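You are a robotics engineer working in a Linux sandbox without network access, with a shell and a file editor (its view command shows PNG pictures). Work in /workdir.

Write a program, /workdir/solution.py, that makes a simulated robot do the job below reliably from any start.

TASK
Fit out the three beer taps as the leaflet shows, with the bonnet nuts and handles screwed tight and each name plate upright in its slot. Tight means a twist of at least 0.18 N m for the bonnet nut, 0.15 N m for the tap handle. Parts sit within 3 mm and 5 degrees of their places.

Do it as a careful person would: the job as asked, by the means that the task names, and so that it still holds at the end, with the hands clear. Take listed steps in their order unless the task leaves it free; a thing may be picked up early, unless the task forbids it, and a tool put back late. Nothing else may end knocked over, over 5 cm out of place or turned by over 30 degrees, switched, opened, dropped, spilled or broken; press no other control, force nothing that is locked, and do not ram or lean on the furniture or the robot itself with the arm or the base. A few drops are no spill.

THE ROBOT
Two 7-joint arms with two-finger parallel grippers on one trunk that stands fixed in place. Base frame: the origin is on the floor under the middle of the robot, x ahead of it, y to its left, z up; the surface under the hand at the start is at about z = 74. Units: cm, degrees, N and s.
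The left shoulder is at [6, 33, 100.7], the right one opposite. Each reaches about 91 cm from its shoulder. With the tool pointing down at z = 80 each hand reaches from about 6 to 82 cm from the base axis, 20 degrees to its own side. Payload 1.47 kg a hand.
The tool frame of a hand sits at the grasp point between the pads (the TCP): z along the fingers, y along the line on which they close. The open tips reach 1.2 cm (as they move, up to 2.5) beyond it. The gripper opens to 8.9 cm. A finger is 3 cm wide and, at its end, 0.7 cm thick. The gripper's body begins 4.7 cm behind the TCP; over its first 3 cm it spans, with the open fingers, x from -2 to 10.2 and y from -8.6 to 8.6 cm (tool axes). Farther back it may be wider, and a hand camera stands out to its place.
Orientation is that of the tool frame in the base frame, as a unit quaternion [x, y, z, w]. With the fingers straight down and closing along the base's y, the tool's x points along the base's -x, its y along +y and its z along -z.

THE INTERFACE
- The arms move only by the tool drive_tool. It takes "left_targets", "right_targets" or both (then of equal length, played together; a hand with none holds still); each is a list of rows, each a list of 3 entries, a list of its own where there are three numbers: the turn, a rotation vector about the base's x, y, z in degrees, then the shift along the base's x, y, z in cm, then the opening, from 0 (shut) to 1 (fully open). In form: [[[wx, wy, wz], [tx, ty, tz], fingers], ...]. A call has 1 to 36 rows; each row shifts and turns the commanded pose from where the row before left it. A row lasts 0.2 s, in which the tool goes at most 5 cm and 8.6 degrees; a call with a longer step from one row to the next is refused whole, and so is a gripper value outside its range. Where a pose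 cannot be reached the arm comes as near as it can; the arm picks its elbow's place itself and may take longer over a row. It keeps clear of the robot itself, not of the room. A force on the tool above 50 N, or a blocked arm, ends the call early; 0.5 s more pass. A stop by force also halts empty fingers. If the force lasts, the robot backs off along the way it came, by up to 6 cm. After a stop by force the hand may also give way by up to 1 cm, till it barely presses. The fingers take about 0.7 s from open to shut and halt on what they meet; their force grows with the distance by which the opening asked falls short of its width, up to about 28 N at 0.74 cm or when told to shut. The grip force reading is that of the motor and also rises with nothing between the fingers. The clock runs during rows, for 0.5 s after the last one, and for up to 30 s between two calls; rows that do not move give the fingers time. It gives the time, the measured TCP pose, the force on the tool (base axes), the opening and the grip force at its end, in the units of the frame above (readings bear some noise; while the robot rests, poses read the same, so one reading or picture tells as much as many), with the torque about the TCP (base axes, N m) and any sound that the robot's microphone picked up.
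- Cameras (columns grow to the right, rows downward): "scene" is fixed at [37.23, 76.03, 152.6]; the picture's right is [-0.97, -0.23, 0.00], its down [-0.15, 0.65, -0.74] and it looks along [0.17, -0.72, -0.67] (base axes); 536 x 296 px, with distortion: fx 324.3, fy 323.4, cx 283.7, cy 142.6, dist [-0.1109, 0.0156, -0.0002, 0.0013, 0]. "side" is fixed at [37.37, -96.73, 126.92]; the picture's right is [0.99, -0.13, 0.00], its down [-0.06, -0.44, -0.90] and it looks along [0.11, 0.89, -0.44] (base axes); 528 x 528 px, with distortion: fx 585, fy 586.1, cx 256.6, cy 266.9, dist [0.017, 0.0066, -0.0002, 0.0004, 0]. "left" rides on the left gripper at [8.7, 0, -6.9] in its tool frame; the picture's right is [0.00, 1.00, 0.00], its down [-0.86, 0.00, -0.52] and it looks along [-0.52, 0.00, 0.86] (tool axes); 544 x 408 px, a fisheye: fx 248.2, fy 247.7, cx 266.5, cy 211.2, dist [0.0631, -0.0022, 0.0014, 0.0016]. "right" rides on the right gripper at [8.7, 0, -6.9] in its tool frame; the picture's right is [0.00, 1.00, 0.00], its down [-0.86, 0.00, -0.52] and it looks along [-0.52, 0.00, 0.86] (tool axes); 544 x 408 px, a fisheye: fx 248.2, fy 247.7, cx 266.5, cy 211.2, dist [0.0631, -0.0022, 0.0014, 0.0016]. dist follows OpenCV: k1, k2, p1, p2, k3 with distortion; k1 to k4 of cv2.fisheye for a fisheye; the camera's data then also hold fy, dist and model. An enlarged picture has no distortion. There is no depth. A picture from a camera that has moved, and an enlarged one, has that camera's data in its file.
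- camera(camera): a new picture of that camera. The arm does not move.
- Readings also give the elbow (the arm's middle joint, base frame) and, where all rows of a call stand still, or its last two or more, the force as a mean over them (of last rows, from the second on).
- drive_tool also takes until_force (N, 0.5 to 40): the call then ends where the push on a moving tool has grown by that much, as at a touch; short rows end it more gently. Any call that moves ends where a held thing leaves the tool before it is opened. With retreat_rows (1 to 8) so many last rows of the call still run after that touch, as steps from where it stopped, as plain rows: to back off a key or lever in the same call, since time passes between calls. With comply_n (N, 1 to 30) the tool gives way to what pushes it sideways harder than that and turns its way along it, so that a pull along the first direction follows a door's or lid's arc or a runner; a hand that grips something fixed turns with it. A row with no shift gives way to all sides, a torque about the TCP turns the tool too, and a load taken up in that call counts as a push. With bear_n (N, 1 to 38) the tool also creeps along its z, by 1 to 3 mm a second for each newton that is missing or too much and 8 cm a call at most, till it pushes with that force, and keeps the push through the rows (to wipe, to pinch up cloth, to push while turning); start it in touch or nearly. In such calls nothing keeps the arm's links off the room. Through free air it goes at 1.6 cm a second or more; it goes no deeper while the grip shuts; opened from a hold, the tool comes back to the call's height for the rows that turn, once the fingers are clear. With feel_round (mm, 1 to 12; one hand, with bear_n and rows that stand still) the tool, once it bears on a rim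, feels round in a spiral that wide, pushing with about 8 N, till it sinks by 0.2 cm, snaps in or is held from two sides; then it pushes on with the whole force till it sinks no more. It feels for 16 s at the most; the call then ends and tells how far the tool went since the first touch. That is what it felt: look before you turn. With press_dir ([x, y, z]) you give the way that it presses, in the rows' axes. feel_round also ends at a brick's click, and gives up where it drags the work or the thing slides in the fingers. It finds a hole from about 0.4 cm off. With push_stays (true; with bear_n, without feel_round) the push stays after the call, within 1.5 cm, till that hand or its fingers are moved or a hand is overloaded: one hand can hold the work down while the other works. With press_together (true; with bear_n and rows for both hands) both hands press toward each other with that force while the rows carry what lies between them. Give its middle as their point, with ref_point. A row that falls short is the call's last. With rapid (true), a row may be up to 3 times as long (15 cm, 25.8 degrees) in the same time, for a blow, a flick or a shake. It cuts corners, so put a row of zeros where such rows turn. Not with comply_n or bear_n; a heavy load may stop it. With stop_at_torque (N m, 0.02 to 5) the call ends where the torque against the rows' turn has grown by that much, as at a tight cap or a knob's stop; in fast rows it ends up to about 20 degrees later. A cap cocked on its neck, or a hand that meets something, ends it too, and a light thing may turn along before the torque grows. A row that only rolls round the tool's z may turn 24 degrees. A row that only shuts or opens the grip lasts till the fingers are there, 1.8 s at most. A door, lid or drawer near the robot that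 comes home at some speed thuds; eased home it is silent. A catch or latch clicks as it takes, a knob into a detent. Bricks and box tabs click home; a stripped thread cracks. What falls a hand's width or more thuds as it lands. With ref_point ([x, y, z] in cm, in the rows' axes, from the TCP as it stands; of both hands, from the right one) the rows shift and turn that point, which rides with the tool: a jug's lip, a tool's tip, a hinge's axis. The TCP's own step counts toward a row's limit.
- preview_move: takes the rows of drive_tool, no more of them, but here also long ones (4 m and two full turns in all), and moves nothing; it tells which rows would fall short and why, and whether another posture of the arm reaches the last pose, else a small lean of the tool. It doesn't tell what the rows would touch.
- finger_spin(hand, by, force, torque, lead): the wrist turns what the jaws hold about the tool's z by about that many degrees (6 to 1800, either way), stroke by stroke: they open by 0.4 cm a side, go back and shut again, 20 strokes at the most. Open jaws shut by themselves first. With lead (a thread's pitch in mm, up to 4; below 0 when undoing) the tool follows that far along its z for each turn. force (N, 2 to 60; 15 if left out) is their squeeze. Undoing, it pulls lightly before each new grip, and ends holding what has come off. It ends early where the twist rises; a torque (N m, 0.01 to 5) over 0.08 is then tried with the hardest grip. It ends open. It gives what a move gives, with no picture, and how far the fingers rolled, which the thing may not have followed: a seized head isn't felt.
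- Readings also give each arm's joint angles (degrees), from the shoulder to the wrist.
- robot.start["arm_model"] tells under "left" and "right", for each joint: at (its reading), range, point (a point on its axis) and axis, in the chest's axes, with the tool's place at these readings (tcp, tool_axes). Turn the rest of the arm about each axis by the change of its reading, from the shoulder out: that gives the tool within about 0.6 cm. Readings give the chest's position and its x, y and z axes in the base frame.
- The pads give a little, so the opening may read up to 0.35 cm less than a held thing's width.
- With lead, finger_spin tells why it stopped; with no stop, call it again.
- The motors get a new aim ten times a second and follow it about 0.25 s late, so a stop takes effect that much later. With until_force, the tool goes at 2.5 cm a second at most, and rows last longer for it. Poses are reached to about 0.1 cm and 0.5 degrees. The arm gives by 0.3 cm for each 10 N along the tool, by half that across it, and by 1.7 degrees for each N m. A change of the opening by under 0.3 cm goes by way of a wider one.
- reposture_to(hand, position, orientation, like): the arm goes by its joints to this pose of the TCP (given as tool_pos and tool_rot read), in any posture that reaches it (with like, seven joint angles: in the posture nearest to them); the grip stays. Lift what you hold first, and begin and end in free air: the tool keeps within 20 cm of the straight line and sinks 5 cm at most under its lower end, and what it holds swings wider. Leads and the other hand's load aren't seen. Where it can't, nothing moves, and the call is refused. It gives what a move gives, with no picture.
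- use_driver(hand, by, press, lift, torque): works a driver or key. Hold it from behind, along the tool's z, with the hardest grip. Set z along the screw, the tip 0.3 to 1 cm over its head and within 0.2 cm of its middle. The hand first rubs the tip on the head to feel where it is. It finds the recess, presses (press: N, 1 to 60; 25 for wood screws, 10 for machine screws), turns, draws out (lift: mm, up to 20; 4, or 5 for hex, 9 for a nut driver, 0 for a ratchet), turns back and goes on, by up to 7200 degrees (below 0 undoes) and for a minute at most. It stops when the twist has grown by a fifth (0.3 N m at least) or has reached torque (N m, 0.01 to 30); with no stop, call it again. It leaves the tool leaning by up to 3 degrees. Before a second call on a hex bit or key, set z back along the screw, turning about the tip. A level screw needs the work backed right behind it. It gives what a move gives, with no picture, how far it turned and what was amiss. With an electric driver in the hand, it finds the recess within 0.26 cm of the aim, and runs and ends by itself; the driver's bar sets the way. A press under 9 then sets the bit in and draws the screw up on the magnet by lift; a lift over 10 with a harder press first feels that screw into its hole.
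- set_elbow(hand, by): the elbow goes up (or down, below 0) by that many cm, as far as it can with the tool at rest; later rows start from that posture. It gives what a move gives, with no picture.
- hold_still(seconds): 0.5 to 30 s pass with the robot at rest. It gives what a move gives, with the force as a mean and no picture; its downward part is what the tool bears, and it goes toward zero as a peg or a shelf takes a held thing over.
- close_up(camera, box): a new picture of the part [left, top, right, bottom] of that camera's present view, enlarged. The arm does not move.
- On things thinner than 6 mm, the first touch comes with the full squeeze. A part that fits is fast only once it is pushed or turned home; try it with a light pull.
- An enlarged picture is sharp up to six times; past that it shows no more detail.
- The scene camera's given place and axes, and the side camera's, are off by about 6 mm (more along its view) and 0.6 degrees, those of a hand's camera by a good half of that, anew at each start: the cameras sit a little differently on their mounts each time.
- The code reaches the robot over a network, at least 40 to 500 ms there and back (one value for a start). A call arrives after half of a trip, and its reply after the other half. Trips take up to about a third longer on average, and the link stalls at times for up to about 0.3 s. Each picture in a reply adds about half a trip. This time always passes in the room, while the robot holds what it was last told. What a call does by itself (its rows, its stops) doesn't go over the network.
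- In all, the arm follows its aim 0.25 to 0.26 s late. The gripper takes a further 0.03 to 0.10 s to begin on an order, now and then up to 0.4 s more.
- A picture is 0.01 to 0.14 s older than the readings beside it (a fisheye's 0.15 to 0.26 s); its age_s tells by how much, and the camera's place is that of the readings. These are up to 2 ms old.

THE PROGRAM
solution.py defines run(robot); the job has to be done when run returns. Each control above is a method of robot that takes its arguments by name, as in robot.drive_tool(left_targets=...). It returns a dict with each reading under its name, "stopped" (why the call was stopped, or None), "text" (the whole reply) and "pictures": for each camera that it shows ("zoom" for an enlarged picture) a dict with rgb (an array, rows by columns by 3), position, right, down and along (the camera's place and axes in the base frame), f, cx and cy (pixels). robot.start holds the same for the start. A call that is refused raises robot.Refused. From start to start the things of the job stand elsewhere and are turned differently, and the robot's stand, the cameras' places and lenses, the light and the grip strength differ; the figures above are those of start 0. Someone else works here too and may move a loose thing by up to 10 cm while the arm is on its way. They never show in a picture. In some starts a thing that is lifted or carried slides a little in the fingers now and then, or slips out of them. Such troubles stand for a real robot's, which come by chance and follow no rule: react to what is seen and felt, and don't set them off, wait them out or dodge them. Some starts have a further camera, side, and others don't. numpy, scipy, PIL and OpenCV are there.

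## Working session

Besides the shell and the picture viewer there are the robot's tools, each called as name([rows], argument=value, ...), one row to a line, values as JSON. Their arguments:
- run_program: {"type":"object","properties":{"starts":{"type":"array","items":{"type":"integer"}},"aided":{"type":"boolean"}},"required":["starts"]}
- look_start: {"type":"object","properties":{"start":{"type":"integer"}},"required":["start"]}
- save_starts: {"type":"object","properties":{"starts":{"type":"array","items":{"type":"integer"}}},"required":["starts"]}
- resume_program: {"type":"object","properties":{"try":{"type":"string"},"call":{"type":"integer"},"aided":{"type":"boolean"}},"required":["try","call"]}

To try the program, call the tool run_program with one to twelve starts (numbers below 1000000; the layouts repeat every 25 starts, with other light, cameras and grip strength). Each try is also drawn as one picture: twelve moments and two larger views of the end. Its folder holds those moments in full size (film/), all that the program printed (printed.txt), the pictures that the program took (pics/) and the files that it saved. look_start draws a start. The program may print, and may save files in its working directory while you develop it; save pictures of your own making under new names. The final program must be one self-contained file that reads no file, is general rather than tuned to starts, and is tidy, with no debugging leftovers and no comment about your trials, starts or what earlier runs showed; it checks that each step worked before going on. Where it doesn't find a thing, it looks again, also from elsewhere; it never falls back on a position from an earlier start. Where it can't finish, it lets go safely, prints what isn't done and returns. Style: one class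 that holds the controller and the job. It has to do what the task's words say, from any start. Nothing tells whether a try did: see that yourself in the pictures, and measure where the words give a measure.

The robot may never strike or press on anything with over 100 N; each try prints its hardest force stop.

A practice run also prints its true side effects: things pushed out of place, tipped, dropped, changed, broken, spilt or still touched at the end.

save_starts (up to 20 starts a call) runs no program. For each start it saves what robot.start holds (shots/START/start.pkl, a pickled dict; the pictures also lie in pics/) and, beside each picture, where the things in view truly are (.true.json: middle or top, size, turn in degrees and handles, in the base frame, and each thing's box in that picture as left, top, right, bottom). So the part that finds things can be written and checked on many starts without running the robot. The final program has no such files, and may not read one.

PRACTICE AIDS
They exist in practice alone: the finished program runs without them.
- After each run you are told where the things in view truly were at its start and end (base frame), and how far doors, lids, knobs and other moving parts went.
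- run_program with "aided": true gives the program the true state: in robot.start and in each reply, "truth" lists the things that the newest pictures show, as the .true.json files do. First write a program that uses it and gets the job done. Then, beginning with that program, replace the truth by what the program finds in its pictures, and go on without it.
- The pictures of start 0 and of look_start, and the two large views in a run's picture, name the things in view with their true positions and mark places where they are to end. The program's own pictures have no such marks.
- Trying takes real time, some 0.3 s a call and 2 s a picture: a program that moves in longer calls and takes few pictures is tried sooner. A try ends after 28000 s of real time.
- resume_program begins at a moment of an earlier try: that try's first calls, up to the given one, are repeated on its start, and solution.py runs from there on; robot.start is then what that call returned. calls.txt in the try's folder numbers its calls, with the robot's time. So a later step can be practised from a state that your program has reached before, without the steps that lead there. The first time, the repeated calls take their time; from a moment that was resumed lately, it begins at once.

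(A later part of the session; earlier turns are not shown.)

```bash
cd /workdir; cat devjob.py world.py t12.py solution.py
```

```text
import sys,time,pickle,os,traceback; sys.path.insert(0,'/workdir')
from job import *
np.set_printoptions(suppress=True,precision=2,linewidth=220)
NAME={'rail':'slotted oak rail','plate':'name plate','handle':'tap handle','washer':'ball washer','nut':'bonnet nut','collar':'lever collar'}
class Dev(TapFitter):
    cap=900; limit=2700
    def __init__(s,robot,resume=None):
        s.robot=robot
        if resume:
            s.__dict__.update(pickle.load(open(resume,'rb'))); s.reading=robot.start; s.hand_clouds={}
        else:
            s.n=0; s.truth={}; s.views=[]; TapFitter.__init__(s,robot)
        s.t0=time.time(); s.out=open('log.txt','w'); s.views=[]; os.makedirs('ov',exist_ok=True); s.cpu=time.process_time()
    def call(s,name,**a):
        cpu=time.process_time()-s.cpu
        s.n+=1
        if s.n>s.cap or time.time()-s.t0>s.limit: raise RuntimeError('cap')
        try: r=TapFitter.call(s,name,**a)
        except Exception as e:
            s.note('REFUSED',name,e); raise
        s.cpu=time.process_time()
        if r.get('truth'): s.truth=r['truth']
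        if r.get('pictures') and name in('camera','close_up') and a['camera'] in HANDS:
            s.last_pic=dict(n=s.n,hand=a['camera'],data=list(r['pictures'].values())[0],reading={k:v for k,v in s.reading.items() if k not in('pictures','arm_model','truth')})
            s.views.append(s.last_pic)
        h='left' if 'left_targets' in a else 'right' if 'right_targets' in a else a.get('hand')
        if h and 'left_tool_pos' in r:
            o={k:v for k,v in a.items() if not k.endswith('targets') and k not in('position','orientation','like','hand')}
            T=s.tool(h); rel=T[:3,3]-(s.block[:3,3] if s.block is not None else 0)
            print(f"   #{s.n} t{r['clock']} cpu{cpu:.1f} {name[:6]} {h[0]} rows{len(a.get(h+'_targets',[]))} {o} rel{rel} z{T[:3,2]} op{r[h+'_opening']} F{r[h+'_force']} M{r[h+'_wrist_torque']} j{np.round(r[h+'_joint angles']).astype(int)} {r['stopped'] or ''} {s.msg()}",file=s.out,flush=True)
        return r
    def msg(s): return [l for l in s.reading['text'].split('\n') if not l.startswith(('left_','right_','chest','clock','left joints','right joints','truth'))]
    def note(s,*w): print(f'#{s.n} t{s.reading["clock"]}',*w,file=s.out,flush=True)
    def true_error(s,part,pose):
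        c=s.middle(part,pose); ts=[np.array(t['centre'])-c for t in (s.truth or []) if t.get('name')==NAME[part.kind] and 'centre' in t]
        return min(ts,key=np.linalg.norm) if ts else None
    def seen_at(s,v,part,pose,edges,share):
        im=cv2.resize(v.rgb[...,::-1],None,fx=1,fy=1)
        for u in s.visible_edges(v,pose,edges)[1]: cv2.circle(im,tuple(int(x) for x in u*16),12,(0,255,0),-1,cv2.LINE_AA,4)
        cv2.putText(im,f'{s.n} {part.kind} {share:.2f}',(5,20),0,.6,(0,0,255),2)
        cv2.imwrite(f'ov/{s.n:04d}_{part.kind}.jpg',im)
        held=any(part is p for p in s.load.values()); old=v.tool@part.in_hand if held else part.pose
        s.last_pic.update(kind=part.kind,held=held,old=old,pose=pose,truth=s.truth)
        s.note('seen',part.kind,'held' if held else '',f'{share:.2f}','moved',pose[:3,3]-old[:3,3],s.turn_of(pose@np.linalg.inv(old)),'true',s.true_error(part,pose))
    def checkpoint(s,tag):
        pickle.dump({k:v for k,v in s.__dict__.items() if k not in('robot','out','views','reading','hand_clouds','last_pic')},open(f'ck{s.n}.pkl','wb'))
        s.note('=====',tag)
    def fit_part(s,kind,tap):
        s.checkpoint(f'{kind} {tap}')
        try: return TapFitter.fit_part(s,kind,tap)
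        except s.Setback as e:
            s.note('SETBACK',e); raise
    def save(s):
        pickle.dump(dict(start=s.robot.start,log=s.views),open('log.pkl','wb'))
def go(robot,resume=None,body=None):
    j=Dev(robot,resume)
    try: body(j) if body else j.work()
    except Exception as e:
        j.note(traceback.format_exc()); print('ERR',j.n,repr(e)[:200])
    j.save()
# offline planning sandbox from the truth, with a kinematic fake robot
from off import *
import copy
C=pickle.load(open('/workdir/cal.pkl','rb')); P=pickle.load(open('/workdir/parts.pkl','rb'))
START=pickle.load(open('/workdir/runs/020_start4/log.pkl','rb'))['start']
class Fake:
    class Refused(Exception): pass
    def __init__(s): s.start=START; s.q={h:np.array(START[h+'_joint angles'],float) for h in HANDS}; s.op={h:8.88 for h in HANDS}; s.clock=0; s.short=0
    def reply(s,stopped=None):
        r=dict(stopped=stopped,clock=round(s.clock,1),text='')
        for h in HANDS:
            T=s.j.forward(h,s.q[h])[0]; p=s.j.load[h]
            r.update({h+'_tool_pos':T[:3,3].tolist(),h+'_tool_rot':Rotation.from_matrix(T[:3,:3]).as_quat().tolist(),h+'_joint angles':s.q[h].tolist(),h+'_opening':max(s.op[h],KINDS[p.kind].width if p else 0),h+'_force':[0,0,0],h+'_wrist_torque':[0,0,0]})
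        return r
    def drive_tool(s,**a):
        h='left' if 'left_targets' in a else 'right'; T=s.j.forward(h,s.q[h])[0]; s.clock+=.9
        for w,t,f in a[h+'_targets']:
            assert np.linalg.norm(t)<=5.001 and (np.linalg.norm(w)<=8.6 or abs(np.dot(w,T[:3,2]))>.999*np.linalg.norm(w)),(w,t)
            T=s.j.nudged(T,t,w); s.op[h]=f*8.88; s.clock+=.2; q=s.q[h]
            for k in range(8):
                tool,pts,ax=s.j.forward(h,q); e=np.r_[(T[:3,3]-tool[:3,3])/20,np.radians(s.j.turn_of(T@np.linalg.inv(tool)))]
                J=np.vstack([np.cross(ax,tool[:3,3]-pts).T/20,ax.T]); q=np.clip(q+np.degrees(J.T@np.linalg.solve(J@J.T+1e-4*np.eye(6),e)),*s.j.arm[h].limits.T)
                if abs(e).max()<2e-4: break
            s.q[h]=q
        return s.reply()
    def reposture_to(s,hand,like,**a): s.q[hand]=np.array(like); s.clock+=3; return s.reply()
    def hold_still(s,seconds): s.clock+=seconds; return s.reply()
class Sim(TapFitter):
    def measure(s,*a,**k): return True
    def measure_held(s,*a,**k): return True
    def note(s,*w): s.notes.append(' '.join(map(str,w)))
def world(n,cls=Sim):
    r=Fake(); j=cls(r); r.j=j; j.notes=[]; j.reading=r.reply(); j.block=C[n][0].copy(); parts,fx=copy.deepcopy(P[n])
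    tr=TR[str(n)]; errs=[]
    for p,q in zip(j.parts,parts):
        c=centre(j,q); t=min((t for t in tr if t['name']==NAME[q.kind]),key=lambda t:np.linalg.norm(np.array(t['centre'])-c))
        p.pose=j.shifted(q.pose,np.array(t['centre'])-c)
        if q.kind in('rail','plate'): p.pose[:3,:3]=j.turn(Z*((t['yaw']+180)%180-90))
    j.block=j.pose([*(nominal(n)[:2]-[.1,0]),74])
    j.fixtures={'taps':j.placed(j.block,j.tap_shapes()),'leaflet':fx['leaflet'],'boards':fx['boards'],
      'pegs':j.placed(j.shifted(fx['boards'][0].pose,-.45*Z),[j.rod(PEG*i*[1,1,0],PEG*[i,i,1],.9) for i in(-1,0,1)]),
      'rack':[x for p in j.parts if p.kind=='plate' for x in j.placed(p.pose,[j.box(Z*.7,[.8,3.6,.7])])]}
    return j
def rel(j,p): return (j.middle(p)-j.block[:3,3])[:2].round(1)
from world import *
import sys,traceback
class S(Sim):
    def put_on(s,hand,target):
        part=s.load[hand]; seated=s.bring(hand,target); s.creep(hand,seated); part.pose,part.fitted=target.pose,True; s.let_go(hand)
    def screw(s,part,hand): part.pose=s.shifted(part.pose,-.65*Z)
for n in [int(a) for a in sys.argv[1:]] or STARTS:
    j=world(n,S); t0=time.time(); msg=[]
    for h in HANDS: j.park(h)
    for k,tap in j.steps():
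        p=j.choose_part(k,tap); r=rel(j,p)
        try: j.fit_part(k,tap)
        except j.Setback as e:
            msg.append(f'[{k} {tap} {r} {e}]'); t=j.seat(k,tap); p.pose=j.shifted(t.pose,-Z*.65*(k in THREADS)); p.fitted=True
            if 'free way' in str(e): pickle.dump((n,k,tap),open('fail.pkl','wb'))
            for h in HANDS: j.load[h]=None
    print(n,f'{time.time()-t0:.0f}s sim {j.robot.clock:.0f}',*msg,flush=True)
import sys; sys.path.insert(0,'/workdir')
from devjob import *
def body(j):
    j.survey()
    for k,t in [('washer','red'),('nut','red'),('collar','red'),('handle','red'),('washer','blue'),('nut','blue'),('collar','blue'),('handle','blue')]:
        j.fit_part(k,t)
def run(robot): go(robot,body=body)
```

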